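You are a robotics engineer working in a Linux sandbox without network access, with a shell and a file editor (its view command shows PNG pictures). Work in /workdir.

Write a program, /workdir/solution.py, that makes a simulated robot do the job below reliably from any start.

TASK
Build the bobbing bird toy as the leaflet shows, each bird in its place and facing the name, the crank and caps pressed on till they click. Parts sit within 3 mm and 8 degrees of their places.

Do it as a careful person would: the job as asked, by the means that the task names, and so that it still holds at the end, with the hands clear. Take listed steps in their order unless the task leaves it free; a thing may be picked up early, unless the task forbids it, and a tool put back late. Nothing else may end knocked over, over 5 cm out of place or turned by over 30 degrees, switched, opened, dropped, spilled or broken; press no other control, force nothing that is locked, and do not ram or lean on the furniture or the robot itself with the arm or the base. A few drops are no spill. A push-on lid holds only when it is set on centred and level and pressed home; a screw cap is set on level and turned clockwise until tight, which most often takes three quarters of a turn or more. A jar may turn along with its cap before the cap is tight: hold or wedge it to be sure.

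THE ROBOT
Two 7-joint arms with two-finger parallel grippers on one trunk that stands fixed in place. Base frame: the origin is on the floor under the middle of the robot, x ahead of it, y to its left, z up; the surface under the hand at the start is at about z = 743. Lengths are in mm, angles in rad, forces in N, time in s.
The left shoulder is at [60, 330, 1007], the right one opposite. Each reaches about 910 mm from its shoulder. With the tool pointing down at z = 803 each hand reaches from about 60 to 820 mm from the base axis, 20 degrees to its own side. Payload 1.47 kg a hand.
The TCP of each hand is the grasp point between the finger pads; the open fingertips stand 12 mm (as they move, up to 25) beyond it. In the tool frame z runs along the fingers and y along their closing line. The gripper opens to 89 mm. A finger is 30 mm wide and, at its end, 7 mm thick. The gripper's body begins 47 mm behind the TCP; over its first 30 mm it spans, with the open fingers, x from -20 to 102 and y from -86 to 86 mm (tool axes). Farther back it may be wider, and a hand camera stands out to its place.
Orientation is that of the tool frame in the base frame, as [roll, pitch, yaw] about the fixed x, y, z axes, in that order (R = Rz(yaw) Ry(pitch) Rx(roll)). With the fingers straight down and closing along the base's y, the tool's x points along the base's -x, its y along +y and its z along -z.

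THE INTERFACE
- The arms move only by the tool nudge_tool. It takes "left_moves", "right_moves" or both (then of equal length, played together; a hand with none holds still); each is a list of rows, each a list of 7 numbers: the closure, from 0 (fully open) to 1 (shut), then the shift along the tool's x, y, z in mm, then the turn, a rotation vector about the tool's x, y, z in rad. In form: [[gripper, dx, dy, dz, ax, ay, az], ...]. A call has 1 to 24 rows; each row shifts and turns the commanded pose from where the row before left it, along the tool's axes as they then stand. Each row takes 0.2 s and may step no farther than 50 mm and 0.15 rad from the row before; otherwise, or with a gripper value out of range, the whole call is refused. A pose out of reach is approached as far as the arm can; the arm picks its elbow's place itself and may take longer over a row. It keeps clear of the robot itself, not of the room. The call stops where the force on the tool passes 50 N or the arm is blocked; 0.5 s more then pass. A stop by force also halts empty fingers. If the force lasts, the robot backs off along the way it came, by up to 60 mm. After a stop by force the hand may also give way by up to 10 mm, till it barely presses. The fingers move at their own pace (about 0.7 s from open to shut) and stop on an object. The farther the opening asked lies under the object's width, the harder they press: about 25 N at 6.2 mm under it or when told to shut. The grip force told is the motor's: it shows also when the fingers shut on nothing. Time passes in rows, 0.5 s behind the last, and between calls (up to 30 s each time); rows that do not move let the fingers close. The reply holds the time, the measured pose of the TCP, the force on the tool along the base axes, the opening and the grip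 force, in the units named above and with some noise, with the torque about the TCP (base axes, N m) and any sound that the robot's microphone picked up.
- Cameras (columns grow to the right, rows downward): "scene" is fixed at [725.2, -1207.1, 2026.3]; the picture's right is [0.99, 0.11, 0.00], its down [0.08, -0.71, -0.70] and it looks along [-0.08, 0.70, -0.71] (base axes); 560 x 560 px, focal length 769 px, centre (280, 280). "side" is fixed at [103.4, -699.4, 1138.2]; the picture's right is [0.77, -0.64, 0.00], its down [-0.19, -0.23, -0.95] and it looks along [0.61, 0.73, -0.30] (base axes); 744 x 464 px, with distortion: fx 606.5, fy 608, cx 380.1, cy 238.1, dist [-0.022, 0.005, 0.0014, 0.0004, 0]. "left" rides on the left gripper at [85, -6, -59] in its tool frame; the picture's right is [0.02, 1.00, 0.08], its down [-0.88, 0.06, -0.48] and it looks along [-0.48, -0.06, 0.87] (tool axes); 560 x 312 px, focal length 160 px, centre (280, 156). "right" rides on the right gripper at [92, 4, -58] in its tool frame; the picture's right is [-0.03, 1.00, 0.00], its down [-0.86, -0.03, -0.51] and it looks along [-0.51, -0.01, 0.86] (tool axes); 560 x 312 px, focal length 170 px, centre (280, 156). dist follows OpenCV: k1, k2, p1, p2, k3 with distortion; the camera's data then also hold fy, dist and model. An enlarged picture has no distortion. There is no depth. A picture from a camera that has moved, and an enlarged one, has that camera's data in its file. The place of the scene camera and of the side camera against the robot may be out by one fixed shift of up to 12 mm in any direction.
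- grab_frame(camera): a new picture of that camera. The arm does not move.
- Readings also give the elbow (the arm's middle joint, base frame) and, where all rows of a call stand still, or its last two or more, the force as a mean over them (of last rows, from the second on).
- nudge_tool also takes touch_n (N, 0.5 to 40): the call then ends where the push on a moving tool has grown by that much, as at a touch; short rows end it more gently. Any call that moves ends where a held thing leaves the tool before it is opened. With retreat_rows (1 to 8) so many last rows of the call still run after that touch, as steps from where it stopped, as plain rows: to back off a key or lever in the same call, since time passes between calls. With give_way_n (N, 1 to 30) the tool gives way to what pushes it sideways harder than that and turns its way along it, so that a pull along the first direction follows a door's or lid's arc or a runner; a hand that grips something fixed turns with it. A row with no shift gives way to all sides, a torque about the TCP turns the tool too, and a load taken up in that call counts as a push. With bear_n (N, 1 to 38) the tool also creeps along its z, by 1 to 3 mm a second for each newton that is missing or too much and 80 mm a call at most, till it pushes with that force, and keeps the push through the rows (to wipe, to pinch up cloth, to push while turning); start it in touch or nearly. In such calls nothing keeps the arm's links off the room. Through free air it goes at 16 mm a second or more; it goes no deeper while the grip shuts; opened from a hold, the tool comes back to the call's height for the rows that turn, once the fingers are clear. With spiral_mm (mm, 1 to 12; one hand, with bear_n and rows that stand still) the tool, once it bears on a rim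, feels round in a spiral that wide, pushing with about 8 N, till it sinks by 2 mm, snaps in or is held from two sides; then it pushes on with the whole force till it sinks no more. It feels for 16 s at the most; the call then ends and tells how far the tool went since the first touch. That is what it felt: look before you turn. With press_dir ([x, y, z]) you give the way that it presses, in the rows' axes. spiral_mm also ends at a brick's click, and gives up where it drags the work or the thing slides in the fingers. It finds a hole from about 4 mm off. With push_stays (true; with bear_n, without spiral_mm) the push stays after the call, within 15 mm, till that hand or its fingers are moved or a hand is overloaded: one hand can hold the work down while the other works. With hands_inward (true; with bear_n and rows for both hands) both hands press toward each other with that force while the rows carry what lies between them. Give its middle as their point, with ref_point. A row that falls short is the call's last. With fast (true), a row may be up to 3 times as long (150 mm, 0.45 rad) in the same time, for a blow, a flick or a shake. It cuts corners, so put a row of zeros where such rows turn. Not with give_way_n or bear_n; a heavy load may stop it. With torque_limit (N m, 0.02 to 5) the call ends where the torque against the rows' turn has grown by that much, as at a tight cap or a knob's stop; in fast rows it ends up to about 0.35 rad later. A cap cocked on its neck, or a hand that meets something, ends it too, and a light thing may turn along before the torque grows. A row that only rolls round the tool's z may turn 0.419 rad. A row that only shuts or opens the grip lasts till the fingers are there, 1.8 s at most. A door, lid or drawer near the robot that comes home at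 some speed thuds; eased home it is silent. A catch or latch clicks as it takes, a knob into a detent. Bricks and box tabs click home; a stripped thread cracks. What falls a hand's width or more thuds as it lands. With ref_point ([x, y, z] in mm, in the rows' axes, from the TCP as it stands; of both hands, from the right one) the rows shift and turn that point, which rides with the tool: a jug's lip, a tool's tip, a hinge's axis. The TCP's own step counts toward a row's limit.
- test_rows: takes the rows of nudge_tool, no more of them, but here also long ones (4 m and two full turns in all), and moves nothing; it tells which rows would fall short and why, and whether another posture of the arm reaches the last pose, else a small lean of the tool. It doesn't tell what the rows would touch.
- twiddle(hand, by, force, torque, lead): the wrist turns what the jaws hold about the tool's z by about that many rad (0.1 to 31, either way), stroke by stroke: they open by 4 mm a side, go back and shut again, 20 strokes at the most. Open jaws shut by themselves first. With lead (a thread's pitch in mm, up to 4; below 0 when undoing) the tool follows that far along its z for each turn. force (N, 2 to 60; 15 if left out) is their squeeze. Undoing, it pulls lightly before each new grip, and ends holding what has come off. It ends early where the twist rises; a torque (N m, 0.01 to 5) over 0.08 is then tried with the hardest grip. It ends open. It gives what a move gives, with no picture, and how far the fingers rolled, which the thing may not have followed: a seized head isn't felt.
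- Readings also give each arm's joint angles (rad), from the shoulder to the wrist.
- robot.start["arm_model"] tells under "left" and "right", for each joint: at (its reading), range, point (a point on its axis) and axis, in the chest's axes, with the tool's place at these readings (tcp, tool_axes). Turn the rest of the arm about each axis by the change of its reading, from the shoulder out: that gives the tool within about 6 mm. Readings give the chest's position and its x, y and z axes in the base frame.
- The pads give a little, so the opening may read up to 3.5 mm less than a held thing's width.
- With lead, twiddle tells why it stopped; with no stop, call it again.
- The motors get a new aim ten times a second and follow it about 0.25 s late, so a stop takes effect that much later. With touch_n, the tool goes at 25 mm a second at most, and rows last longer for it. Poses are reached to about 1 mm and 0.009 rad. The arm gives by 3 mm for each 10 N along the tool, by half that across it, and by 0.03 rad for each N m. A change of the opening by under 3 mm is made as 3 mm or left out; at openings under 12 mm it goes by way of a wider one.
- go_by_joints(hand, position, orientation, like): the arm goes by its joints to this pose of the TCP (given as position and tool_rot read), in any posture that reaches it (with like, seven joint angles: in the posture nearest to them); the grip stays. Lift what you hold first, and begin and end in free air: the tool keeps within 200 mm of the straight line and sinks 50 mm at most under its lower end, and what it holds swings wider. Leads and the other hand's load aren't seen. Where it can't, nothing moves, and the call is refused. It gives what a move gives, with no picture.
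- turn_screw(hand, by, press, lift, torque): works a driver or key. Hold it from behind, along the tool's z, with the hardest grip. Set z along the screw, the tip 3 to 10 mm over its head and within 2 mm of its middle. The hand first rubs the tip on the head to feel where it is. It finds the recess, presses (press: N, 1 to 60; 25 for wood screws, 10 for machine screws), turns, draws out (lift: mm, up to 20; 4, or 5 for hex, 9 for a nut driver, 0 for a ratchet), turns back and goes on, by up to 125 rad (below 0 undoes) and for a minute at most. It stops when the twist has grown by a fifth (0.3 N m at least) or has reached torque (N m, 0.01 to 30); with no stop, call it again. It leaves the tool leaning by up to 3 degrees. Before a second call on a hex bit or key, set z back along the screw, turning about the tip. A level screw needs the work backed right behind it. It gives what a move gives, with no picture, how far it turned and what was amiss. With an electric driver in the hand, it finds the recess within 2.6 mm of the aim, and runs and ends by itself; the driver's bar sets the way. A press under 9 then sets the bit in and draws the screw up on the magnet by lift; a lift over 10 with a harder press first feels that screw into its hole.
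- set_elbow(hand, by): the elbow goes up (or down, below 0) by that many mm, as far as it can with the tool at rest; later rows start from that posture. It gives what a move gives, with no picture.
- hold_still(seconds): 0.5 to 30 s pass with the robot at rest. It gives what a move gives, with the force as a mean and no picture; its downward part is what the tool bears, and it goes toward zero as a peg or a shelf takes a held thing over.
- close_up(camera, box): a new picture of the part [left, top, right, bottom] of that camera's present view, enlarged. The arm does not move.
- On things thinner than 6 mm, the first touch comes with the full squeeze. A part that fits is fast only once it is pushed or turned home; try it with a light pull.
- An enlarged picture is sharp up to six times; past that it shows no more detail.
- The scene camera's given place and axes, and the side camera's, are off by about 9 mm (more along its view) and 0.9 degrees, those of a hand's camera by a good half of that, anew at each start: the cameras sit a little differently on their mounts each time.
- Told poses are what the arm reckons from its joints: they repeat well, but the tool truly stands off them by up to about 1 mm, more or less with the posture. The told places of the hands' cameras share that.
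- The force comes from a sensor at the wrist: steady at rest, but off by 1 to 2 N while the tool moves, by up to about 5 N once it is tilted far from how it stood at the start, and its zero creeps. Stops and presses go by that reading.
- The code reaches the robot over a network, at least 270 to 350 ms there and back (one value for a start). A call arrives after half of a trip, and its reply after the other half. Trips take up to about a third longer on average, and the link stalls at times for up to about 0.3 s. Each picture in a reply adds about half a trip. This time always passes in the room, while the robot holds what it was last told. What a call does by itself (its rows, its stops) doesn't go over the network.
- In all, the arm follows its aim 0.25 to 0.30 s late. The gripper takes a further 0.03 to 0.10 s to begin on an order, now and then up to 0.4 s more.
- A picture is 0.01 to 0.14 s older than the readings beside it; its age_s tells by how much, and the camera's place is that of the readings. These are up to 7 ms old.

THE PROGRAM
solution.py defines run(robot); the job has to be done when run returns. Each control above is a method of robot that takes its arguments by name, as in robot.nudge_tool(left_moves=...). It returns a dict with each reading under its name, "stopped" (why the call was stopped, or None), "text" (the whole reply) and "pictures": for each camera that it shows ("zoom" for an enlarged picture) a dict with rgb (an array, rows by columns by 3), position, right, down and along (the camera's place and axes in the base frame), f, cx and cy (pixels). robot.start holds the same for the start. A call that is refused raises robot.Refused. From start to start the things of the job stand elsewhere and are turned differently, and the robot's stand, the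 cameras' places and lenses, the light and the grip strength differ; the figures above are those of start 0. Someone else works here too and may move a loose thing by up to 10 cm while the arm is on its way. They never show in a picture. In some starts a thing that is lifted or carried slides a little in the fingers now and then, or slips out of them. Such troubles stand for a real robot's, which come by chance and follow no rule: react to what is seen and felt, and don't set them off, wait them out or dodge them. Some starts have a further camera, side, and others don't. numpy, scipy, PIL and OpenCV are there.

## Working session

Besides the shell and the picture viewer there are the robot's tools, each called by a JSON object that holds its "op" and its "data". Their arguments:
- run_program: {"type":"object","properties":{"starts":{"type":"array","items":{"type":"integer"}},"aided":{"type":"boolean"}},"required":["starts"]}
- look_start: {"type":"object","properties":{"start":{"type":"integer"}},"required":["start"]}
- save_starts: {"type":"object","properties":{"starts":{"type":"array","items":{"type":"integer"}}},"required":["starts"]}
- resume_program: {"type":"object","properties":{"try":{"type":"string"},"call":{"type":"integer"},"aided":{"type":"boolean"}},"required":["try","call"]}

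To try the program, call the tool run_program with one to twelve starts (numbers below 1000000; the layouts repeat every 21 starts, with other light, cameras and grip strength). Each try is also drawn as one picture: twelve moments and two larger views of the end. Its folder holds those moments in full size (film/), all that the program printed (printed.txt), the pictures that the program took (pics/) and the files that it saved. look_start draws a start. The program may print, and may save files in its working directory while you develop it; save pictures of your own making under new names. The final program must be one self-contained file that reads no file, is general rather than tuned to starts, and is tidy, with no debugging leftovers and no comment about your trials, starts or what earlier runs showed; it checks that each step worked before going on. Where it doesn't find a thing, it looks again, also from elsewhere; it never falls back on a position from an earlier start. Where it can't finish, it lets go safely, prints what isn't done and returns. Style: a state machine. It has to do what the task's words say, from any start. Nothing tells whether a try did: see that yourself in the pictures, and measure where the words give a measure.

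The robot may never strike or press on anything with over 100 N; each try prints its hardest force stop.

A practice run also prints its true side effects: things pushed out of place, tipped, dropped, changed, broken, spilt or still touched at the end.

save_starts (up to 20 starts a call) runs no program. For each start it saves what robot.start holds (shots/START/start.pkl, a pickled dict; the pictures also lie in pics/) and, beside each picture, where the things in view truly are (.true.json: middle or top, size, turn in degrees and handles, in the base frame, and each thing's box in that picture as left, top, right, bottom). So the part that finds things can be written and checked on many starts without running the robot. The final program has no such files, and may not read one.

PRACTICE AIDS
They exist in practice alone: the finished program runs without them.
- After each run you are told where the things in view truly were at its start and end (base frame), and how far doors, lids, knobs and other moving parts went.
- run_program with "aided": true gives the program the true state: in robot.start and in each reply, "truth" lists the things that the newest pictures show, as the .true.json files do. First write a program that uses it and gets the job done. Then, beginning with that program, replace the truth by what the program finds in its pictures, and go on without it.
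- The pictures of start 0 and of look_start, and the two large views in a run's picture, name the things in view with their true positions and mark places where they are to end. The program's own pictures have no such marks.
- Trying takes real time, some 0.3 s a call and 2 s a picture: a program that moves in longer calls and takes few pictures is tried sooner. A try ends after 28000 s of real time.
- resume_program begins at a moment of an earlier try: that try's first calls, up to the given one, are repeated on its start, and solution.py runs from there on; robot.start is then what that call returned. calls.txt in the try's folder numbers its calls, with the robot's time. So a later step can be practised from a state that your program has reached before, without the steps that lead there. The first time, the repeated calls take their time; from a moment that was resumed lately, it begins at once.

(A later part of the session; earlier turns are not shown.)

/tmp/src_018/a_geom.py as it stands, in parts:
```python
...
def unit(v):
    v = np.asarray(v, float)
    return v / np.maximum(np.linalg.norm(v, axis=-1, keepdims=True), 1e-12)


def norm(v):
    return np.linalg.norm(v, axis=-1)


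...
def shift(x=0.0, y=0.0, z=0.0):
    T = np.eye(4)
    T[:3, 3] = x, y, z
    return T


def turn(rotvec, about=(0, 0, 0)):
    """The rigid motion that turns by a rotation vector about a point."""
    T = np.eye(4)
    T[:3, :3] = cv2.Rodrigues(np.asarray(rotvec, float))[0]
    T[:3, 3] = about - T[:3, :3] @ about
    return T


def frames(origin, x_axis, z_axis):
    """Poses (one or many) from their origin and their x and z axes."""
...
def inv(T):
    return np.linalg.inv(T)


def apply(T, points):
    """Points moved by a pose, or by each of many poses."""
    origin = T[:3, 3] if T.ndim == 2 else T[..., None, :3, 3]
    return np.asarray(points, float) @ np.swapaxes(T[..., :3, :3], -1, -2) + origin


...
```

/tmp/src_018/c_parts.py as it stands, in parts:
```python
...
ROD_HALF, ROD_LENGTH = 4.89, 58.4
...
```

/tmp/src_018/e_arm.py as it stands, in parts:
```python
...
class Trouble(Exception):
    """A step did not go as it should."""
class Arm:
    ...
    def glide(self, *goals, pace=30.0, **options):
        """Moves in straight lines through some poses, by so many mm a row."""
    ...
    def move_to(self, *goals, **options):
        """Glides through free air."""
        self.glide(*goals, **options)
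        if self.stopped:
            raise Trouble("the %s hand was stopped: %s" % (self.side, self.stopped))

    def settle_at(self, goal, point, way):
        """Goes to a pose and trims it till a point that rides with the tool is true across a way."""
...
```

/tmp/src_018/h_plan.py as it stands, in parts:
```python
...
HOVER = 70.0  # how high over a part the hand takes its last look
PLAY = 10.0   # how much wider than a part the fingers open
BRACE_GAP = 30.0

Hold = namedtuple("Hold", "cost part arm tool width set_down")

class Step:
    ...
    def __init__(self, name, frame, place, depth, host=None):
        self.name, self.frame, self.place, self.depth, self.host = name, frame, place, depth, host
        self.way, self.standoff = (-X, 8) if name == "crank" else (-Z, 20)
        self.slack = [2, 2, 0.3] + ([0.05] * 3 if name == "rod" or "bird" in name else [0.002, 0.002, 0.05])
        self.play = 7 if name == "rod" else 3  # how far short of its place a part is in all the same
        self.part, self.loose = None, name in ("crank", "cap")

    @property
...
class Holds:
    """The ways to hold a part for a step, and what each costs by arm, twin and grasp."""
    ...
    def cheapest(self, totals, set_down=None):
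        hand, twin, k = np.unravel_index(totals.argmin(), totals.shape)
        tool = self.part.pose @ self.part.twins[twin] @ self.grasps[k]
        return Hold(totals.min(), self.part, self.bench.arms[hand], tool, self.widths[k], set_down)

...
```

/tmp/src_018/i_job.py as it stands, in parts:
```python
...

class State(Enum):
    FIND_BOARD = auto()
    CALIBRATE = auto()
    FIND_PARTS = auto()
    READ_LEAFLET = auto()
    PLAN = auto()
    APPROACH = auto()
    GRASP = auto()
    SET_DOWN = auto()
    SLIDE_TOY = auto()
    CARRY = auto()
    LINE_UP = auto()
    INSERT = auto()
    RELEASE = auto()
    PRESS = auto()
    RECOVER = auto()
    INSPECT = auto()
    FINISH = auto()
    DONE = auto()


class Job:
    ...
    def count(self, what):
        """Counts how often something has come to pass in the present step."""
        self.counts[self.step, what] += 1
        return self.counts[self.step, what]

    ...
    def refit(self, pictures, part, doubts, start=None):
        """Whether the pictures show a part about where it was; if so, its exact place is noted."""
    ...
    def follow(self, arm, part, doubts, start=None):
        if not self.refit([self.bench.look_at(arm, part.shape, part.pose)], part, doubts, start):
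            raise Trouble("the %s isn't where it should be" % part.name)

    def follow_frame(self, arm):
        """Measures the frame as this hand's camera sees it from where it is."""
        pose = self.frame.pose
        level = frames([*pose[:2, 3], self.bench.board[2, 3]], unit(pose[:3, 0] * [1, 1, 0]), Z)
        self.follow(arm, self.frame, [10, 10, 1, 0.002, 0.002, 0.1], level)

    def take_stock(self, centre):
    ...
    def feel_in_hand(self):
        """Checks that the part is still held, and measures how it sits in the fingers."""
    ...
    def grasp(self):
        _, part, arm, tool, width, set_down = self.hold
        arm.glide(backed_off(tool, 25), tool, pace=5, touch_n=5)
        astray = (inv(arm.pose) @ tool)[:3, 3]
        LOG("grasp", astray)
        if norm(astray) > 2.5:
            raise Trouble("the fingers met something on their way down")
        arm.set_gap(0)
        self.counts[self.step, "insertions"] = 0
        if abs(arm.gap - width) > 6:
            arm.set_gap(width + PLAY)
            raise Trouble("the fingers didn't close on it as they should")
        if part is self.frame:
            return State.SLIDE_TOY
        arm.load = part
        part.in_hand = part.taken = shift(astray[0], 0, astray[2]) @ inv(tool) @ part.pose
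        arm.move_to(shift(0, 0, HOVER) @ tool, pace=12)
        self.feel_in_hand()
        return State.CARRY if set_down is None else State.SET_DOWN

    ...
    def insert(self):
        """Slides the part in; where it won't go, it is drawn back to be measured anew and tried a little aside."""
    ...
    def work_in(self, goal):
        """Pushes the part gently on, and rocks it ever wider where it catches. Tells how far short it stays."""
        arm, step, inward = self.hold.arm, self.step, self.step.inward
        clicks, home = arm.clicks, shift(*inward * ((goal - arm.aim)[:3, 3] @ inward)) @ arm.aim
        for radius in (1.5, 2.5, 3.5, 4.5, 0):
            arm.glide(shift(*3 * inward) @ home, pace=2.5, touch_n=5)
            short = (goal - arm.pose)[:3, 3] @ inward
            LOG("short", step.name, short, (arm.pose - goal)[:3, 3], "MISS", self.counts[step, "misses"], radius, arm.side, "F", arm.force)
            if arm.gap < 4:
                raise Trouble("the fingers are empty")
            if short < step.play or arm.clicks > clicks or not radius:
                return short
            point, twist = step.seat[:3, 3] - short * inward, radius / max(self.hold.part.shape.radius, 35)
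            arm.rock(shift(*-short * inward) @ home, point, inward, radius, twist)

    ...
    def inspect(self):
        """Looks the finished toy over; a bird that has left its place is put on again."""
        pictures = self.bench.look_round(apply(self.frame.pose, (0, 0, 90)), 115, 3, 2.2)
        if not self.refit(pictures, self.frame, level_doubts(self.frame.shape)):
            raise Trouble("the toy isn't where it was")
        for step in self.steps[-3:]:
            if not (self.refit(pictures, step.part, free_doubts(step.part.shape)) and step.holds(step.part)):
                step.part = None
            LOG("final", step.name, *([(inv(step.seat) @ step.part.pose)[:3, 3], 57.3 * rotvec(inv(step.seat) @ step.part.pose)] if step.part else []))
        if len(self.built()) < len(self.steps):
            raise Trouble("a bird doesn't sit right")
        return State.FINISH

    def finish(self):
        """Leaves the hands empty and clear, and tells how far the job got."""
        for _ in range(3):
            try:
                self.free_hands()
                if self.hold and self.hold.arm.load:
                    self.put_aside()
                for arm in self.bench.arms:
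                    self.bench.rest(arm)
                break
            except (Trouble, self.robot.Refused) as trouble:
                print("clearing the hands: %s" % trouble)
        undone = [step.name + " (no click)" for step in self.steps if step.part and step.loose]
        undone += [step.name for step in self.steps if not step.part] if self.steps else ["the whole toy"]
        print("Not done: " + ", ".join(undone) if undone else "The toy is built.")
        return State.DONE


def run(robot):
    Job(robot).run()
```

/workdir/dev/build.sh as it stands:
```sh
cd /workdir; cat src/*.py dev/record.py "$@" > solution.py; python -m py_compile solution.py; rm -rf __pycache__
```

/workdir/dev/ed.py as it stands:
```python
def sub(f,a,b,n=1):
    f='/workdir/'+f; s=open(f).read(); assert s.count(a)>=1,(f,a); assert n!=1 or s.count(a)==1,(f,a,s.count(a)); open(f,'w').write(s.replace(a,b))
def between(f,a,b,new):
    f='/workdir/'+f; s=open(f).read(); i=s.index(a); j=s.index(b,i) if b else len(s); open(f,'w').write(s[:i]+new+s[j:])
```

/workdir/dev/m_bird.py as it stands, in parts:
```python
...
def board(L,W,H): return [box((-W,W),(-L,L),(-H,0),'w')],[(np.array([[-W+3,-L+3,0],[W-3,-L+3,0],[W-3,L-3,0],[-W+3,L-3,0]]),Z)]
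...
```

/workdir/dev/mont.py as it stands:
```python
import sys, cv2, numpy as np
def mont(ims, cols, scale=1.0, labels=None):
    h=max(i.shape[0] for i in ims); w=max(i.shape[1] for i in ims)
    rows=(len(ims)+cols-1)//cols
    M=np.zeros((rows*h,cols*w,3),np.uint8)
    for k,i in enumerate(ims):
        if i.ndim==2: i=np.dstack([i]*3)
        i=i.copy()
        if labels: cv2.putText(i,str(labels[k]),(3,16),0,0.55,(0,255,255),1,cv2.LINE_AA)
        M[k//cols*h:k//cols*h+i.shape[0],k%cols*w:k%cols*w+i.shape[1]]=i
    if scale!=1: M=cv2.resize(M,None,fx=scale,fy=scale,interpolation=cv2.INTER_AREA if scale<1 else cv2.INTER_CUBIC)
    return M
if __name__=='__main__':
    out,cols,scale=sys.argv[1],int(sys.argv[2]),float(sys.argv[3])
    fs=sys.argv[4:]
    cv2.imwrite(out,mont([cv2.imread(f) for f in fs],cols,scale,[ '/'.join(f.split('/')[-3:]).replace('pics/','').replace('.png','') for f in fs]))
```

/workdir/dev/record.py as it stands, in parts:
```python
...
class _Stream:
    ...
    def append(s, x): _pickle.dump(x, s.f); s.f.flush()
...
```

```bash
cd /workdir && python - <<'EOF'
import sys; sys.path.insert(0,'dev'); sys.dont_write_bytecode=True
from ed import *
sub('src/h_plan.py','''        self.part, self.loose = None, name in ("crank", "cap")
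''','''        self.overrun = -1 if "bird" in name else 3  # a push on a bird would turn the cams and tilt the other rods
        self.part, self.loose = None, name in ("crank", "cap")
        self.lean = np.zeros(3)  # how far the part's middle stands aside, in the toy's axes
''')
sub('src/h_plan.py','''BRACE_GAP = 30.0
''','''BRACE_GAP = 30.0
MOST_LEAN = 2.1  # a bird whose middle stands farther aside is straightened
''')
J='src/i_job.py'
sub(J,'arm.glide(shift(*3 * inward) @ home, pace=2.5, touch_n=5)','arm.glide(shift(*step.overrun * inward) @ home, pace=2.5, touch_n=5)')
sub(J,'''    INSPECT = auto()
''','''    INSPECT = auto()
    STRAIGHTEN = auto()
''')
sub(J,'''        arm.move_to(shift(0, 0, HOVER) @ tool, pace=12)
        self.feel_in_hand()
''','''        if part is self.step.part:
            return State.STRAIGHTEN
        arm.move_to(shift(0, 0, HOVER) @ tool, pace=12)
        self.feel_in_hand()
''')
sub(J,'self.follow(arm, self.frame, [10, 10, 1, 0.002, 0.002, 0.1], level)','self.follow(arm, self.frame, FRAME_DOUBTS, level)')
sub(J,'class State(Enum):','''FRAME_DOUBTS = [10, 10, 1, 0.002, 0.002, 0.1]  # of its shift and turn, as a single picture shows it


class State(Enum):''')
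sub(J,'"""Looks the finished toy over; a bird that has left its place is put on again."""','"""Looks the finished toy over; a bird that has left its place is put on again, a leaning one straightened."""')
sub(J,'''            raise Trouble("a bird doesn't sit right")
        return State.FINISH
''','''            raise Trouble("a bird doesn't sit right")
        self.measure_leans(pictures)
        for self.step in self.steps[-3:]:
            if norm(self.step.lean) > MOST_LEAN and self.count("straightenings") <= 3:
                holds = Holds(self.bench, self.step.part, self.step)
                self.hold = holds.cheapest(holds.taking)
                if np.isfinite(self.hold.cost):
                    return State.APPROACH
        return State.FINISH

    def measure_leans(self, pictures):
        """Notes how far each bird leans, measured in each picture against the frame in that same picture."""
        readings = {step: [] for step in self.steps[-3:]}
        for picture in pictures:
            framed = self.refit([picture], self.frame, FRAME_DOUBTS)
            for step, leans in readings.items():
                if framed and self.refit([picture], step.part, step.slack, step.seat):
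                    middle = step.part.shape.centre
                    leans.append((apply(inv(step.seat) @ step.part.pose, middle) - middle) * (1, 1, 0))
                    step.lean = np.median(leans, axis=0)
        LOG("leans", *[(step.name, np.round(step.lean[:2], 1).tolist(), [round(float(l[1]), 1) for l in leans]) for step, leans in readings.items()])

    def straighten(self):
        """Leads the held bird a little past upright, which draws the foot of its rod back under it."""
        arm, part, step = self.hold.arm, self.hold.part, self.step
        step.part = None
        self.count("insertions")
        middle, pivot = apply(part.pose, part.shape.centre), apply(step.host.seat, Z * ROD_LENGTH / 4)
        back = -self.frame.pose[:3, :3] @ (step.lean + 1.1 * unit(step.lean))
        arm.settle_at(turn(np.cross(Z, back) / norm(middle - pivot), pivot) @ arm.pose, middle + back, Z)
        LOG("straightened", step.name, back, apply(part.pose, part.shape.centre) - middle, arm.force)
        return State.RELEASE
''')
sub(J,'''        undone += [step.name for step in self.steps if not step.part]''','''        undone += [step.name + " (leans)" for step in self.steps if step.part and norm(step.lean) > 3]
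        undone += [step.name for step in self.steps if not step.part]''')
EOF
head -12 src/i_job.py; for s in 84 89 95 100; do grep -n -E "== (PLAN|INSPECT|INSERT)|check .* bird" runs/017_start$s/log.txt | tail -16 | cut -d: -f2 | tr '\n' ';'; echo; done; grep -n -A6 "== INSPECT" runs/017_start95/log.txt | head; grep -B6 "== INSPECT" runs/017_start95/log.txt; tail -22 runs/017_start95/calls.txt
```

```text
# --------------------------------------------------------------------------- the job


FRAME_DOUBTS = [10, 10, 1, 0.002, 0.002, 0.1]  # of its shift and turn, as a single picture shows it


class State(Enum):
    FIND_BOARD = auto()
    CALIBRATE = auto()
    FIND_PARTS = auto()
[286] == INSERT;[296] == PLAN;[296] == PLAN;[308] == INSERT;[324] check red bird [-0.19  0.96  0.12];[324] == PLAN;[324] == PLAN;[337] == INSERT;[345] check white bird [-0.49  1.19  0.04];[345] == PLAN;[345] == PLAN;[359] == INSERT;[367] check green bird [-0.42 -2.07 -0.02];[367] == PLAN;[367] == PLAN;[367] == INSPECT;
[234] == INSERT;[242] == PLAN;[242] == PLAN;[254] == INSERT;[262] check red bird [-0.49  2.29 -0.06];[262] == PLAN;[262] == PLAN;[273] == INSERT;[281] check white bird [-0.03  0.91  0.13];[281] == PLAN;[281] == PLAN;[292] == INSERT;[302] check green bird [-0.26 -1.89  0.07];[302] == PLAN;[302] == PLAN;[302] == INSPECT;
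[269] == INSERT;[277] == PLAN;[277] == PLAN;[289] == INSERT;[297] check red bird [ 0.6  -2.02  0.1 ];[297] == PLAN;[297] == PLAN;[308] == INSERT;[316] check white bird [0.23 1.4  0.06];[316] == PLAN;[316] == PLAN;[329] == INSERT;[337] check green bird [-0.11 -1.95  0.08];[337] == PLAN;[337] == PLAN;[337] == INSPECT;
[292] == INSERT;[304] == PLAN;[304] == PLAN;[319] == INSERT;[326] check red bird [0.81 2.9  0.19];[326] == PLAN;[326] == PLAN;[337] == INSERT;[346] check white bird [0.04 1.97 0.17];[346] == PLAN;[346] == PLAN;[357] == INSERT;[365] check green bird [-0.11 -0.43  0.04];[365] == PLAN;[365] == PLAN;[365] == INSPECT;
518:[337] == INSPECT
519-  [338] 668s nudge r [622.7, -72.6, 973.6] F[-0.3, -0.3, -0.5] gap 88.3  
520-  [339] 670s go_by r [553.6, -84.8, 1025.8] F[-0.2, -0.1, -0.7] gap 88.3  
521-  [342] 674s go_by r [554.2, -196.8, 1011.1] F[-0.2, -0.5, -0.5] gap 88.3  
522-  [345] 679s go_by r [583.1, -112.2, 1041.4] F[-0.3, -0.4, -0.4] gap 88.3  
523-[347] refit frame 0.83 [0.02 0.06 0.  ] [0. 0. 0.]
524-[347] refit red bird 0.84 [ 0.38 -0.77 -0.2 ] [-0.58  0.34 -0.02]
  [335] 665s nudge r [622.6, -72.7, 973.8] F[-0.6, -0.3, -0.6] gap 32.4  
[336] refit frame 0.9 [-0.25  0.1  -0.19] [-0.05 -0.03 -0.04]
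[337] refit green bird 0.81 [ 0.65 -1.08 -0.07] [1.05 2.   0.07]
[337] check green bird [-0.11 -1.95  0.08]
[337] == PLAN
[337] == PLAN
[337] == INSPECT
328 654.0 s close_up
329 656.6 s nudge_tool
330 657.9 s nudge_tool
331 660.2 s nudge_tool
332 661.3 s nudge_tool
333 663.2 s nudge_tool
334 665.4 s nudge_tool
335 665.8 s close_up
336 666.3 s close_up
337 668.4 s nudge_tool
338 670.4 s go_by_joints
339 670.7 s close_up
340 671.3 s close_up
341 674.0 s go_by_joints
342 674.3 s close_up
343 674.8 s close_up
344 679.2 s go_by_joints
345 679.6 s close_up
346 680.1 s close_up
347 682.5 s nudge_tool
348 683.6 s nudge_tool
349 686.4 s go_by_joints
```

```bash
cd /workdir && python - <<'EOF'
import sys; sys.path.insert(0,'dev'); sys.dont_write_bytecode=True
from ed import *
J='src/i_job.py'
sub(J,'''        for self.step in self.steps[-3:]:
            if norm(self.step.lean) > MOST_LEAN and self.count("straightenings") <= 3:
                holds = Holds(self.bench, self.step.part, self.step)
                self.hold = holds.cheapest(holds.taking)
                if np.isfinite(self.hold.cost):
                    return State.APPROACH
''','''        for step in self.steps[-3:]:
            if norm(step.lean) > MOST_LEAN:
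                holds = Holds(self.bench, step.part, step)
                self.step, self.hold = step, holds.cheapest(holds.taking)
                if np.isfinite(self.hold.cost) and self.count("straightenings") <= 3:
                    return State.APPROACH
''')
sub(J,'the job\n\n\nFRAME','the job\n\nFRAME')
EOF
python dev/mkresume.py 017_start95 337 INSPECT
```

```text
(337, 'INSPECT')
```

{"op": "resume_program", "data": {"try": "017_start95", "call": 336}}

```text
start 95: the program ran to its end; ended at 754 s after 57 calls; force stops 0; side effects: none; picture: runs/019_start95/film.png
truly, at the start (base frame, mm): toy frame middle [610.0, -123.0, 803.0], turned 74.0 degrees; camshaft middle [733.0, -48.0, 777.0], turned 3.0 degrees; guide deck middle [509.0, 143.0, 762.0], turned 40.0 degrees; push rod middle [701.0, 243.0, 783.0], turned -173.0 degrees; whittled bird middle [772.0, -348.0, 778.0], turned 151.0 degrees; push rod middle [704.0, 194.0, 783.0], turned 7.0 degrees; whittled bird middle [778.0, -285.0, 778.0], turned -85.0 degrees; push rod middle [707.0, 145.0, 783.0], turned -173.0 degrees; whittled bird middle [735.0, -209.0, 778.0], turned -121.0 degrees; acorn cap middle [700.0, 328.0, 750.0], turned -141.0 degrees; acorn cap middle [658.0, 90.0, 763.0], turned 175.0 degrees; crank disc middle [588.0, -263.0, 773.0], turned 3.0 degrees; bobbing bird toy project board middle [645.0, -50.0, 760.0], turned -87.0 degrees
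truly, at the end (base frame, mm): toy frame middle [605.0, -119.0, 803.0], turned 72.0 degrees; camshaft middle [606.0, -116.0, 799.0], turned 162.0 degrees; guide deck middle [605.0, -119.0, 833.0], turned 72.0 degrees; push rod middle [621.0, -73.0, 842.0], turned -108.0 degrees; whittled bird middle [586.0, -163.0, 889.0], turned 72.0 degrees; push rod middle [604.0, -119.0, 842.0], turned 72.0 degrees; whittled bird middle [600.0, -117.0, 884.0], turned 71.0 degrees; push rod middle [589.0, -165.0, 846.0], turned -108.0 degrees; whittled bird middle [619.0, -72.0, 885.0], turned 72.0 degrees; acorn cap middle [613.0, -34.0, 851.0], turned 119.0 degrees; acorn cap middle [560.0, -192.0, 851.0], turned 153.0 degrees; crank disc middle [639.0, -16.0, 798.0], turned 162.0 degrees; duster middle [594.0, -496.0, 760.0], its own corners [[683.0, -495.0, 742.0], [572.0, -561.0, 742.0], [593.0, -447.0, 742.0], [658.0, -479.0, 777.0]], 18% lying open
looking: a bird doesn't sit right
The toy is built.
sim 754 s, real 80 s, cpu 8 s, calls 57, peak 222 MB
```

```bash
cd /workdir && ls runs | tail -3 && cut -c1-260 runs/019_start95/log.txt
```

```text
018_start123
018_start125
019_start95
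[0] == INSPECT
  [1] 669s nudge r [622.6, -72.4, 973.7] F[-0.2, -0.2, -0.4] gap 88.3  
  [2] 671s go_by r [620.2, -278.0, 979.9] F[-0.3, -0.5, -0.4] gap 88.3  
  [5] 675s go_by r [531.7, -213.0, 1000.0] F[-0.1, -0.3, -0.5] gap 88.3  
  [8] 680s go_by r [526.7, -54.5, 1004.7] F[-0.4, -0.2, -0.8] gap 88.3  
[10] refit frame 0.83 [-0.01  0.4   0.  ] [-0.   -0.    0.13]
[10] refit red bird 0.89 [ 7.14 -3.02  6.88] [ 4.28 15.69  0.11]
[10] final red bird
[10] refit white bird 0.93 [ 0.57 -0.51  0.63] [-0.02  0.3  -0.02]
[10] final white bird [-0.1   0.36  0.73] [-0.81  0.02 -0.25]
[10] refit green bird 0.93 [-0.11  0.27  0.07] [-0.03 -0.31  0.29]
[10] final green bird [ 0.23 -0.98  0.08] [ 1.82 -0.26  0.2 ]
[10] TROUBLE a bird doesn't sit right
[10] == RECOVER
  [11] 683s nudge l [429.8, 294.5, 1053.7] F[0.1, 0.1, -0.2] gap 19.7  
  [12] 684s nudge r [526.7, -54.5, 1004.8] F[-0.3, -0.4, -0.7] gap 88.3  
  [13] 686s nudge r [526.7, -54.5, 1004.8] F[-0.2, -0.5, -0.7] gap 88.3  
  [14] 688s go_by r [580.3, -23.1, 990.7] F[-0.1, -0.3, -0.8] gap 88.3  
  [17] 691s go_by r [564.6, -152.6, 1005.7] F[-0.1, -0.4, -0.4] gap 88.3  
  [20] 695s go_by r [550.1, -125.7, 1018.9] F[-0.1, -0.5, -0.6] gap 88.3  
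[22] refit frame 0.92 [0.17 0.17 0.  ] [-0.    0.   -0.06]
[22] refit red bird 0.92 [-0.14 -0.03 -0.25] [ 0.25  0.09 -0.11]
[22] == PLAN
[22] hold red bird 0.32 False right [  -0.31   -0.95   -0.     -0.14    0.05   -0.99  602.92 -170.26  912.83] False
[22] == APPROACH
  [23] 699s nudge r [550.0, -125.9, 1018.7] F[0.0, -0.2, -0.6] gap 33.1  
  [24] 702s go_by r [603.2, -170.3, 983.1] F[0.0, -0.4, -0.5] gap 33.1  
[25] refit red bird 0.96 [-0.11  0.5  -0.  ] [ 0.   -0.    0.05]
[25] == GRASP
  [26] 707s nudge r [602.2, -169.6, 912.8] F[-0.1, -0.2, -0.5] gap 33.1 {'touch_n': 5} 
[26] grasp [ 0.61 -0.05 -0.12]
  [27] 708s nudge r [602.9, -170.1, 913.6] F[0.0, -0.1, 0.3] gap 22.8  
  [28] 710s nudge r [602.2, -169.9, 982.9] F[0.0, -0.3, -0.8] gap 22.8  
[29] in hand red bird 0.83 0.01 [-0.74  0.24  0.24] [-0.28 -0.19 -0.27] 
[29] == CARRY
[29] vantage [-30.   0.   0.]
  [30] 714s go_by r [558.6, -165.1, 938.3] F[0.1, -0.1, -0.6] gap 22.8  
[30] == LINE_UP
[31] in hand red bird 0.87 0.01 [-0.82  0.22  0.36] [-0.24 -0.13 -0.19] 
[32] refit frame 0.96 [ 0.04 -0.09  0.44] [-0.13 -0.09 -0.12]
[33] refit rod 0.97 [-0.69  0.32  0.01] [-0.61 -1.27 -0.06]
[33] host [-0.59  0.67  0.01]
[33] == INSERT
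  [34] 718s nudge r [588.3, -163.9, 939.3] F[0.0, 0.0, -0.5] gap 22.8 {'touch_n': 8} 
  [35] 719s nudge r [588.1, -163.7, 921.8] F[0.0, 0.0, -0.5] gap 22.8  
[35] settle [-0.05 -0.7   0.  ] [-4.96 -0.19 -2.54]
  [36] 720s nudge r [588.1, -163.6, 922.2] F[-0.1, 0.0, -0.3] gap 22.8  
[36] settle [-0.05 -0.79  0.  ] [-4.96 -0.19 -0.54]
  [37] 721s nudge r [588.3, -165.5, 921.9] F[-0.1, 0.0, -0.4] gap 22.8  
[37] settle [-0.25  1.11 -0.  ] [-4.96 -0.19 -0.54]
  [38] 722s nudge r [587.9, -163.8, 922.1] F[0.1, 0.0, -0.5] gap 22.8  
[38] settle [ 0.15 -0.6   0.  ] [-4.96 -0.19 -2.54]
  [39] 724s nudge r [588.1, -164.0, 909.4] F[-0.1, 0.0, -0.5] gap 22.8 {'touch_n': 5} 
[39] short red bird 1.35 [0.06 0.22 1.35] MISS 0 1.5 right F [-0.1  0.  -0.5]
[39] seated red bird 0 [0.06 0.22 1.35]
[39] == RELEASE
  [40] 725s nudge r [588.1, -163.9, 909.4] F[-0.1, 0.1, -0.4] gap 22.8  
  [41] 727s nudge r [588.1, -163.9, 909.5] F[0.0, 0.0, -0.4] gap 32.4  
  [42] 729s nudge r [588.4, -163.7, 980.1] F[-0.1, 0.0, -0.5] gap 32.4  
[43] refit frame 0.87 [-0.18 -0.15 -0.09] [ 0.01 -0.09  0.02]
[44] refit red bird 0.93 [-0.58 -0.2  -1.56] [ 0.1  -1.37  0.02]
[44] check red bird [ 0.73  1.1  -0.07]
[44] == PLAN
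[44] == PLAN
[44] == INSPECT
  [45] 732s nudge r [588.3, -163.7, 980.1] F[-0.1, -0.1, -0.5] gap 88.8  
  [46] 736s go_by r [510.5, -40.3, 992.8] F[0.1, 0.3, -0.4] gap 88.8  
  [49] 741s go_by r [599.2, -183.4, 1030.4] F[-0.1, 0.0, -0.4] gap 88.8  
  [52] 744s go_by r [583.0, -80.0, 1030.1] F[0.0, 0.0, -0.2] gap 88.8  
[54] refit frame 0.86 [-0.23  0.11 -0.  ] [-0.   -0.   -0.08]
[54] refit red bird 0.91 [ 0.01 -0.38 -0.86] [-0.48  0.32 -0.07]
[54] final red bird [ 0.47  0.57 -0.88] [-0.94 -0.2  -0.03]
[54] refit white bird 0.92 [-1.63  0.61 -0.77] [-0.14 -1.75  0.13]
[54] final white bird [0.15 1.37 0.06] [-2.52 -0.41 -0.13]
[54] refit green bird 0.88 [-0.95  0.22 -0.55] [-0.39 -0.97  0.09]
[54] final green bird [ 0.11 -0.46 -0.43] [ 0.78 -0.19  0.28]
[54] refit frame 0.9 [ 0.34 -0.36 -0.79] [-0.09 -0.28  0.05]
[54] refit red bird 0.91 [ 0.86 -0.09  0.74] [ 0.5   1.85 -0.27]
[54] refit white bird 0.94 [ 0.69 -0.13  0.2 ] [1.07 1.57 0.32]
[54] refit green bird 0.88 [0.61 0.22 0.51] [-0.4   0.11 -0.53]
[54] refit frame 0.95 [-0.4   0.74  0.53] [ 0.08  0.25 -0.07]
[54] refit red bird 0.9 [-0.89  0.09  0.04] [-0.72 -1.89  0.35]
[54] refit white bird 0.92 [-0.35 -0.08 -0.11] [-0.32 -1.69 -0.26]
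[54] refit green bird 0.92 [-0.68 -0.27 -0.02] [ 0.54 -0.16  0.52]
[54] refit frame 0.77 [-0.12 -0.4  -0.36] [-0.01 -0.16  0.05]
[54] refit red bird 0.94 [ 0.38  0.   -0.04] [ 0.36  0.54 -0.54]
[54] refit white bird 0.89 [0.15 0.23 0.06] [-0.61  0.6  -0.46]
[54] refit green bird 0.87 [ 0.55 -0.15 -0.23] [-0.29  0.12  0.22]
[54] leans ('red bird', [0.5, 0.6], [0.1, 1.0, 0.6]) ('white bird', [0.1, 2.0], [1.8, 2.1, 2.0]) ('green bird', [-0.0, -1.3], [-1.3, -0.7, -1.3])
[54] == FINISH
  [55] 748s nudge l [429.9, 294.8, 1053.7] F[0.3, -0.1, -0.2] gap 19.7  
  [56] 749s nudge r [583.8, -79.8, 1030.0] F[0.1, 0.0, -0.3] gap 88.8  
  [57] 754s go_by r [429.8, -345.6, 1053.6] F[0.2, 0.1, -0.6] gap 88.8  
```

```bash
cd /workdir && ls runs/019_start95 runs/019_start95/film runs/019_start95/pics | tr '\n' ' '; head -5 runs/019_start95/calls.txt; wc -l runs/019_start95/calls.txt; python dev/mont.py /tmp/a.png 3 0.9 $(ls runs/019_start95/pics/*.png | head -9)
```

```text
runs/019_start95: calls.pkl calls.txt film film.png log.txt pics printed.txt rec.pkl s010_001.jpg s010_002.jpg s010_003.jpg s010_004.jpg s010_005.jpg s010_006.jpg s010_007.jpg s010_008.jpg s010_009.jpg s010_010.jpg s010_011.jpg s010_012.jpg s022_013.jpg s022_014.jpg s022_015.jpg s022_016.jpg s022_017.jpg s022_018.jpg s025_019.jpg s029_020.jpg s031_021.jpg s032_022.jpg s033_023.jpg s043_024.jpg s044_025.jpg s054_026.jpg s054_027.jpg s054_028.jpg s054_029.jpg s054_030.jpg s054_031.jpg s054_032.jpg s054_033.jpg s054_034.jpg s054_035.jpg s054_036.jpg s054_037.jpg s054_038.jpg s054_039.jpg s054_040.jpg s054_041.jpg s054_042.jpg s054_043.jpg s054_044.jpg s054_045.jpg s054_046.jpg s054_047.jpg s054_048.jpg s054_049.jpg solution.py  runs/019_start95/film: 00_0s.png 01_23s.png 02_51s.png 03_78s.png 04_142s.png 05_178s.png 06_238s.png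 07_300s.png 08_379s.png 09_470s.png 10_615s.png 11_754s.png  runs/019_start95/pics: 381_zoom.json 381_zoom.png 384_zoom.json 384_zoom.png 385_zoom.json 385_zoom.png 387_zoom.json 387_zoom.png 388_zoom.json 388_zoom.png 390_zoom.json 390_zoom.png 391_zoom.json 391_zoom.png 397_zoom.json 397_zoom.png 398_zoom.json 398_zoom.png 400_zoom.json 400_zoom.png 401_zoom.json 401_zoom.png 403_zoom.json 403_zoom.png 404_zoom.json 404_zoom.png 407_zoom.json 407_zoom.png 411_zoom.json 411_zoom.png 413_zoom.json 413_zoom.png 414_zoom.json 414_zoom.png 415_zoom.json 415_zoom.png 426_zoom.json 426_zoom.png 427_zoom.json 427_zoom.png 430_zoom.json 430_zoom.png 431_zoom.json 431_zoom.png 433_zoom.json 433_zoom.png 434_zoom.json 434_zoom.png 436_zoom.json 436_zoom.png 437_zoom.json 437_zoom.png 1 6.5 s go_by_joints
2 12.9 s go_by_joints
3 13.2 s close_up
4 13.7 s close_up
5 15.6 s close_up
393 runs/019_start95/calls.txt
```

View /tmp/a.png

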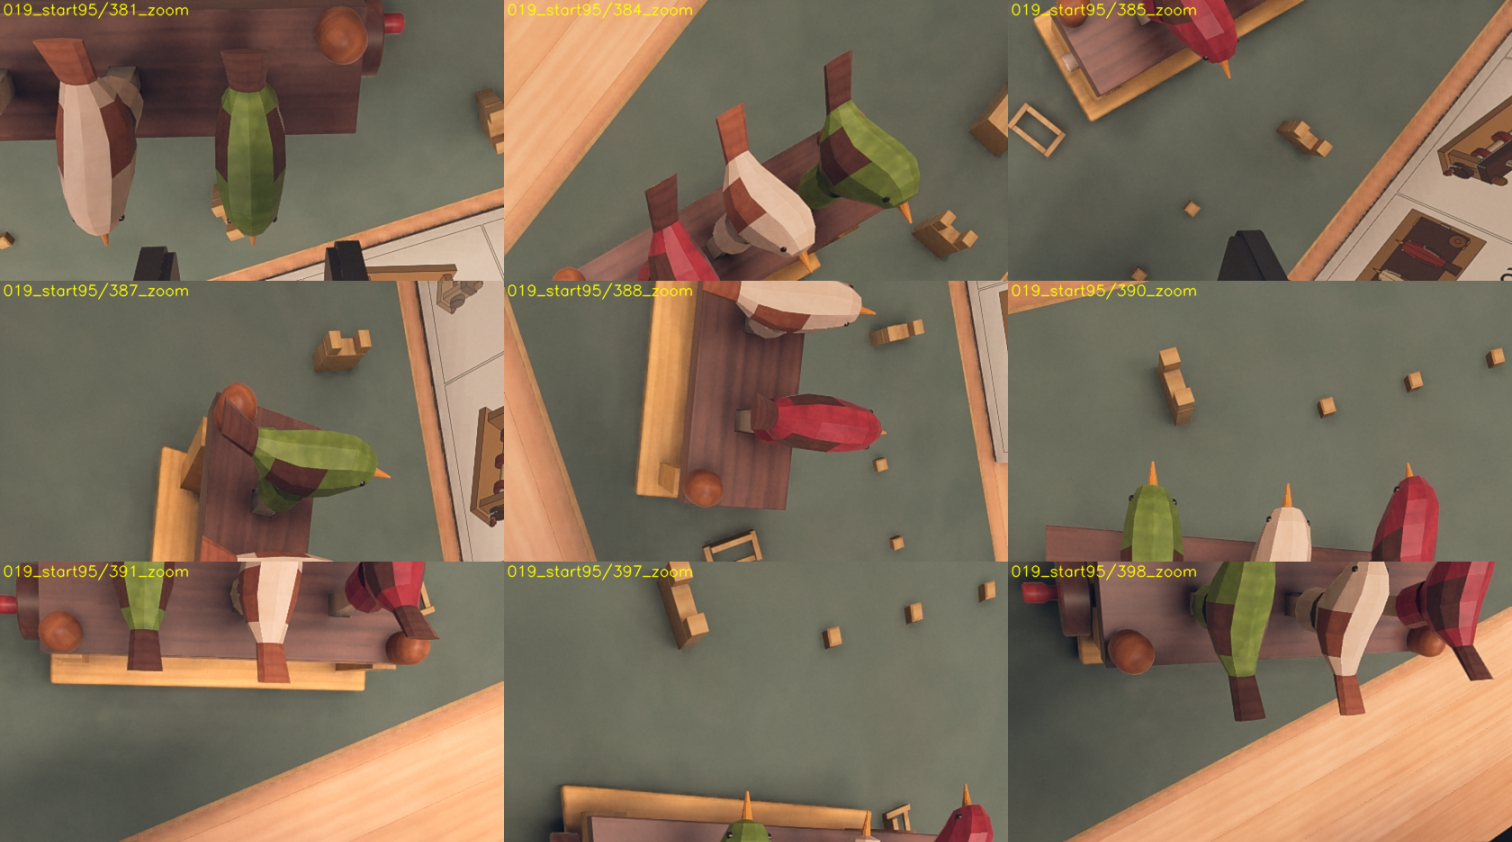

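```bash
cd /workdir && paste <(awk '{printf "%s %s %.1f\n",$1,$4,$2-p; p=$2}' runs/017_start95/calls.txt) <(awk '{printf "%.1f\n",$2-p; p=$2}' runs/019_start95/calls.txt) | sed -n 284,316p; grep -E "^ *\[29[0-7]\]" runs/017_start95/log.txt | cut -c1-150; python - <<'EOF'
import cv2,glob
a=cv2.imread('/workdir/runs/019_start95/film/10_615s.png'); b=cv2.imread('/workdir/runs/019_start95/film/11_754s.png'); print(a.shape)
import numpy as np
cv2.imwrite('/tmp/a.png',np.hstack([cv2.resize(i[200:440,180:420],None,fx=3,fy=3,interpolation=cv2.INTER_CUBIC) for i in (a,b)]))
EOF
```

```text
284 close_up 0.4	0.4
285 go_by_joints 5.1	5.0
286 close_up 0.4	0.4
287 close_up 0.5	0.5
288 close_up 0.6	0.6
289 nudge_tool 2.5	2.5
290 nudge_tool 1.3	1.3
291 nudge_tool 2.3	1.9
292 nudge_tool 1.1	1.1
293 nudge_tool 1.6	1.6
294 nudge_tool 2.3	2.2
295 close_up 0.3	0.3
296 close_up 0.6	0.6
297 nudge_tool 2.4	2.5
298 go_by_joints 2.4	2.2
299 close_up 0.3	0.3
300 nudge_tool 4.1	4.1
301 nudge_tool 1.4	1.4
302 nudge_tool 2.1	2.1
303 close_up 0.4	0.4
304 go_by_joints 4.9	4.9
305 close_up 0.4	0.4
306 close_up 0.5	0.5
307 close_up 0.6	0.6
308 nudge_tool 2.6	2.6
309 nudge_tool 1.3	1.3
310 nudge_tool 2.3	2.3
311 nudge_tool 1.0	1.0
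312 nudge_tool 1.6	1.5
313 nudge_tool 2.3	2.4
314 close_up 0.3	0.3
315 close_up 0.6	0.6
316 nudge_tool 2.5	2.5
  [290] 587s nudge r [589.0, -165.6, 939.2] F[-0.4, 0.1, -0.7] gap 22.8 {'touch_n': 8} 
  [291] 588s nudge r [589.2, -165.0, 921.6] F[-0.7, -0.2, -0.7] gap 22.8  
[291] settle [-0.34 -0.06  0.  ] [-2.84 -0.55  2.83]
  [292] 591s nudge r [589.6, -164.6, 907.5] F[-1.3, 0.3, 2.7] gap 22.8 {'touch_n': 5} 
[292] short red bird -0.38 [ 0.87  0.32 -0.38] MISS 0 1.5 right F [-1.3  0.3  2.7]
[292] seated red bird 0 [ 0.87  0.32 -0.38]
[292] == RELEASE
  [293] 592s nudge r [589.5, -164.6, 907.7] F[-0.7, -0.1, 0.6] gap 22.8  
  [294] 593s nudge r [589.5, -164.5, 907.6] F[-0.5, -0.1, -0.3] gap 32.4  
  [295] 596s nudge r [589.3, -164.3, 977.8] F[-0.5, -0.2, -0.4] gap 32.4  
[296] refit frame 0.95 [ 0.06 -0.17 -0.11] [ 0.13  0.08 -0.1 ]
[297] refit red bird 0.9 [ 0.7  -0.85  0.07] [1.17 1.51 0.01]
[297] check red bird [ 0.6  -2.02  0.1 ]
[297] == PLAN
[297] == PLAN
[297] hold white bird 0.43 False right [   0.1    -1.     -0.      0.17    0.02   -0.98  772.21 -285.51  796.3 ] False
[297] == APPROACH
(400, 640, 3)
```

View /tmp/a.png

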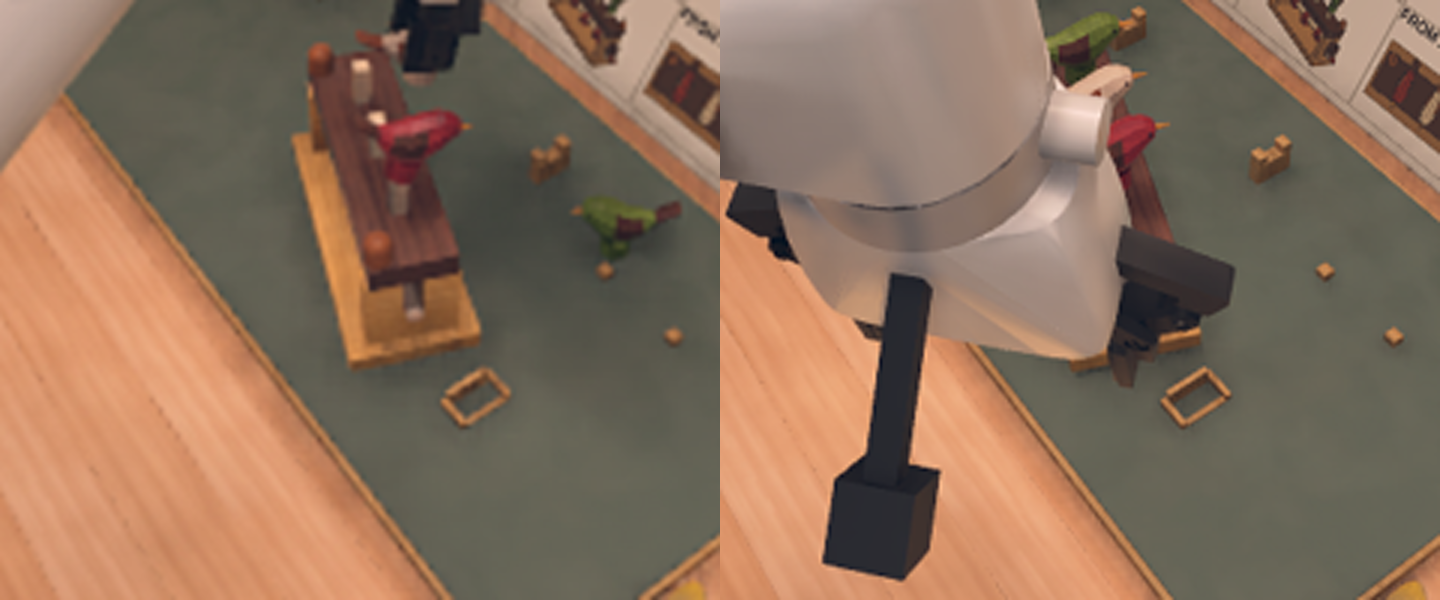

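```bash
cd /workdir && echo "MOST_LEAN = 0.9" > /tmp/x/low.py && python dev/mkresume.py 017_start95 337 INSPECT /tmp/x/low.py
```

```text
(337, 'INSPECT')
```

{"op": "resume_program", "data": {"try": "017_start95", "call": 336}}

```text
start 95: the program ran to its end; ended at 1079 s after 252 calls; force stops 0; side effects: none; picture: runs/020_start95/film.png
truly, at the start (base frame, mm): toy frame middle [610.0, -123.0, 803.0], turned 74.0 degrees; camshaft middle [733.0, -48.0, 777.0], turned 3.0 degrees; guide deck middle [509.0, 143.0, 762.0], turned 40.0 degrees; push rod middle [701.0, 243.0, 783.0], turned -173.0 degrees; whittled bird middle [772.0, -348.0, 778.0], turned 151.0 degrees; push rod middle [704.0, 194.0, 783.0], turned 7.0 degrees; whittled bird middle [778.0, -285.0, 778.0], turned -85.0 degrees; push rod middle [707.0, 145.0, 783.0], turned -173.0 degrees; whittled bird middle [735.0, -209.0, 778.0], turned -121.0 degrees; acorn cap middle [700.0, 328.0, 750.0], turned -141.0 degrees; acorn cap middle [658.0, 90.0, 763.0], turned 175.0 degrees; crank disc middle [588.0, -263.0, 773.0], turned 3.0 degrees; bobbing bird toy project board middle [645.0, -50.0, 760.0], turned -87.0 degrees
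truly, at the end (base frame, mm): toy frame middle [605.0, -119.0, 803.0], turned 72.0 degrees; camshaft middle [606.0, -116.0, 799.0], turned -20.0 degrees; guide deck middle [605.0, -119.0, 833.0], turned 72.0 degrees; whittled bird middle [589.0, -165.0, 889.0], turned 72.0 degrees; push rod middle [605.0, -119.0, 842.0], turned 72.0 degrees; whittled bird middle [602.0, -118.0, 884.0], turned 72.0 degrees; push rod middle [590.0, -166.0, 846.0], turned -108.0 degrees; whittled bird middle [619.0, -72.0, 885.0], turned 72.0 degrees; acorn cap middle [613.0, -34.0, 851.0], turned 119.0 degrees; acorn cap middle [560.0, -192.0, 851.0], turned 153.0 degrees; crank disc middle [639.0, -16.0, 798.0], turned 162.0 degrees; duster middle [594.0, -496.0, 760.0], its own corners [[683.0, -495.0, 742.0], [572.0, -561.0, 742.0], [593.0, -447.0, 742.0], [658.0, -479.0, 777.0]], 18% lying open
looking: a bird doesn't sit right
The toy is built.
sim 1079 s, real 389 s, cpu 46 s, calls 252, peak 229 MB
```

```bash
cd /workdir && grep -E "leans|straightened|TROUBLE|check|settle|grasp|Trace|Error" $(ls -d runs/* | tail -1)/log.txt | cut -c1-230
```

```text
[10] TROUBLE a bird doesn't sit right
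[26] grasp [-0.22 -0.34 -0.11]
[35] settle [-0.24  0.1  -0.  ] [-0.83  1.12  1.19]
[41] check red bird [-0.22 -2.39  0.02]
[51] leans ('red bird', [-0.5, -2.9], [-3.0, -2.6, -2.9]) ('white bird', [0.1, 1.9], [1.7, 1.9, 1.9]) ('green bird', [-0.0, -1.5], [-1.5, -0.9, -1.5])
[55] grasp [-0.59 -0.11 -0.24]
[57] settle [-0.29 -0.28  0.  ] [-4.22  2.21  1.75]
[57] straightened red bird [-3.56  1.91 -0.02] [-3.42  2.02 -0.08] [ 0.1 -0.1 -0.3]
[62] check red bird [ 0.49  0.06 -0.07]
[72] leans ('red bird', [0.3, 1.1], [1.8, 1.1, 1.0]) ('white bird', [0.1, 2.2], [2.6, 2.2, 1.6]) ('green bird', [-0.0, -0.8], [0.1, -0.8, -0.9])
[76] grasp [ 0.44 -0.01 -0.15]
[78] settle [ 0.17 -0.47  0.  ] [ 1.29  3.21 -0.08]
[79] settle [ 0.17 -0.27  0.  ] [ 1.29  3.21 -0.08]
[79] straightened red bird [ 1.93 -1.21  0.01] [ 1.71 -0.95  0.3 ] [-0.1  0.3 -0.3]
[84] check red bird [ 0.06 -2.2  -0.08]
[96] leans ('red bird', [-0.1, -2.3], [-2.3, -2.2, -2.3]) ('white bird', [-0.1, 1.6], [1.6, 1.4, 1.7]) ('green bird', [0.0, -1.5], [-1.6, -1.5, -1.5])
[100] grasp [-0.53  0.78 -0.04]
[102] settle [-0.56 -0.03  0.  ] [ 0.5  -3.57  0.04]
[103] settle [-0.26 -0.33  0.  ] [ 0.5  -3.57  0.04]
[103] straightened red bird [-3.15  1.26 -0.01] [-2.66  2.1   0.01] [-0.2 -0.1 -0.2]
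[108] check red bird [ 0.41  0.42 -0.1 ]
[118] leans ('red bird', [0.3, 0.8], [1.2, 0.8, 0.2]) ('white bird', [0.1, 1.9], [2.3, 1.9, 1.6]) ('green bird', [0.1, -1.8], [-1.4, -1.8, -2.0])
[122] grasp [ 0.   -0.06  0.04]
[124] settle [ 0.51 -0.38  0.  ] [ 0.9  -3.94 -2.06]
[125] settle [-0.43  0.21  0.  ] [ 0.58 -1.73 -2.02]
[125] straightened white bird [ 2.83 -1.07  0.01] [ 3.2  -1.32  0.31] [-0.5  0.3  0.1]
[130] check white bird [-0.19  0.68 -0.01]
[140] leans ('red bird', [0.1, -0.8], [-0.6, -0.8, -1.0]) ('white bird', [-0.3, 0.7], [1.0, 0.7, 0.6]) ('green bird', [0.1, -2.2], [-2.2, -1.8, -2.3])
[144] grasp [-0.44 -0.09 -0.18]
[146] settle [-0.01  0.27  0.  ] [-2.17  0.14  1.98]
[146] straightened green bird [-3.12  0.92 -0.01] [-3.13  0.65  0.38] [-0.1  0.1  0.2]
[151] check green bird [ 0.35 -0.52 -0.01]
[161] leans ('red bird', [0.2, 1.3], [1.0, 1.3, 1.4]) ('white bird', [-0.5, 1.3], [1.2, 1.3, 1.6]) ('green bird', [0.2, -0.8], [-0.9, -0.6, -0.8])
[165] grasp [ 0.41 -0.41 -0.42]
[167] settle [0.02 0.29 0.  ] [-1.05 -3.49 -1.81]
[167] straightened white bird [2.48 0.08 0.01] [ 2.43 -0.53  0.73] [-0.3  0.4 -0.2]
[172] check white bird [-0.12 -0.09 -0.03]
[184] leans ('red bird', [0.1, 0.7], [0.4, 0.8, 0.7]) ('white bird', [-0.4, 1.8], [1.3, 1.8, 1.8]) ('green bird', [0.0, -1.2], [-1.3, -0.8, -1.2])
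[188] grasp [ 0.27 -0.76  0.04]
[190] settle [-0.24  0.28  0.  ] [ 0.31 -1.91  0.13]
[190] straightened white bird [ 2.92 -0.25  0.  ] [ 2.9  -1.14  0.65] [-0.2  0.2 -0.3]
[195] check white bird [ 1.   -0.72  0.1 ]
[205] leans ('red bird', [1.0, -1.8], [-1.6, -1.8, -2.5]) ('white bird', [0.9, 0.4], [0.5, 0.4, -0.2]) ('green bird', [0.8, -2.0], [-1.9, -2.0, -2.4])
[209] grasp [-0.46 -0.64 -0.71]
[211] settle [-1.08  0.78  0.  ] [-1.03 -5.18  0.9 ]
[212] settle [ 0.22 -0.22  0.  ] [-1.03 -5.18  0.9 ]
[212] straightened green bird [-3.25 -0.23 -0.02] [-3.74 -0.62  0.6 ] [ 0.  -0.1  0.1]
[217] check green bird [ 0.27 -1.27 -0.05]
[227] leans ('red bird', [0.8, -2.8], [-2.8, -2.2, -3.4]) ('white bird', [1.0, 0.5], [0.5, 0.6, -0.4]) ('green bird', [0.3, -1.4], [-1.4, -1.2, -2.1])
[231] grasp [-0.86  0.52 -0.51]
[233] settle [-0.15 -0.79  0.  ] [-2.2  -4.09  0.06]
[234] settle [0.25 0.11 0.  ] [-2.2  -4.09  0.06]
[234] straightened green bird [-2.54  0.34 -0.02] [-2.71  0.77  0.43] [-0.2  0.1  0.2]
[239] check green bird [ 0.03 -1.12 -0.02]
[249] leans ('red bird', [0.2, -2.2], [-2.2, -2.0, -2.4]) ('white bird', [0.5, 0.9], [0.9, 1.3, 0.6]) ('green bird', [0.1, -0.9], [-0.9, -0.5, -1.3])
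```

```bash
cd /workdir && python - <<'EOF'
import sys; sys.path.insert(0,'dev'); sys.dont_write_bytecode=True
from ed import *
J='src/i_job.py'
sub(J,'''    def follow_frame(self, arm):
        """Measures the frame as this hand's camera sees it from where it is."""
        pose = self.frame.pose
        level = frames([*pose[:2, 3], self.bench.board[2, 3]], unit(pose[:3, 0] * [1, 1, 0]), Z)
        self.follow(arm, self.frame, FRAME_DOUBTS, level)
''','''    def level_frame(self):
        """The frame's pose, set level on the board."""
        pose = self.frame.pose
        return frames([*pose[:2, 3], self.bench.board[2, 3]], unit(pose[:3, 0] * [1, 1, 0]), Z)

    def follow_frame(self, arm):
        """Measures the frame as this hand's camera sees it from where it is."""
        self.follow(arm, self.frame, FRAME_DOUBTS, self.level_frame())
''')
sub(J,'self.refit([picture], self.frame, FRAME_DOUBTS)','self.refit([picture], self.frame, FRAME_DOUBTS, self.level_frame())')
EOF
python dev/final.py && sh dev/build.sh
```

```text
never read: ['_']
2280 lines
```

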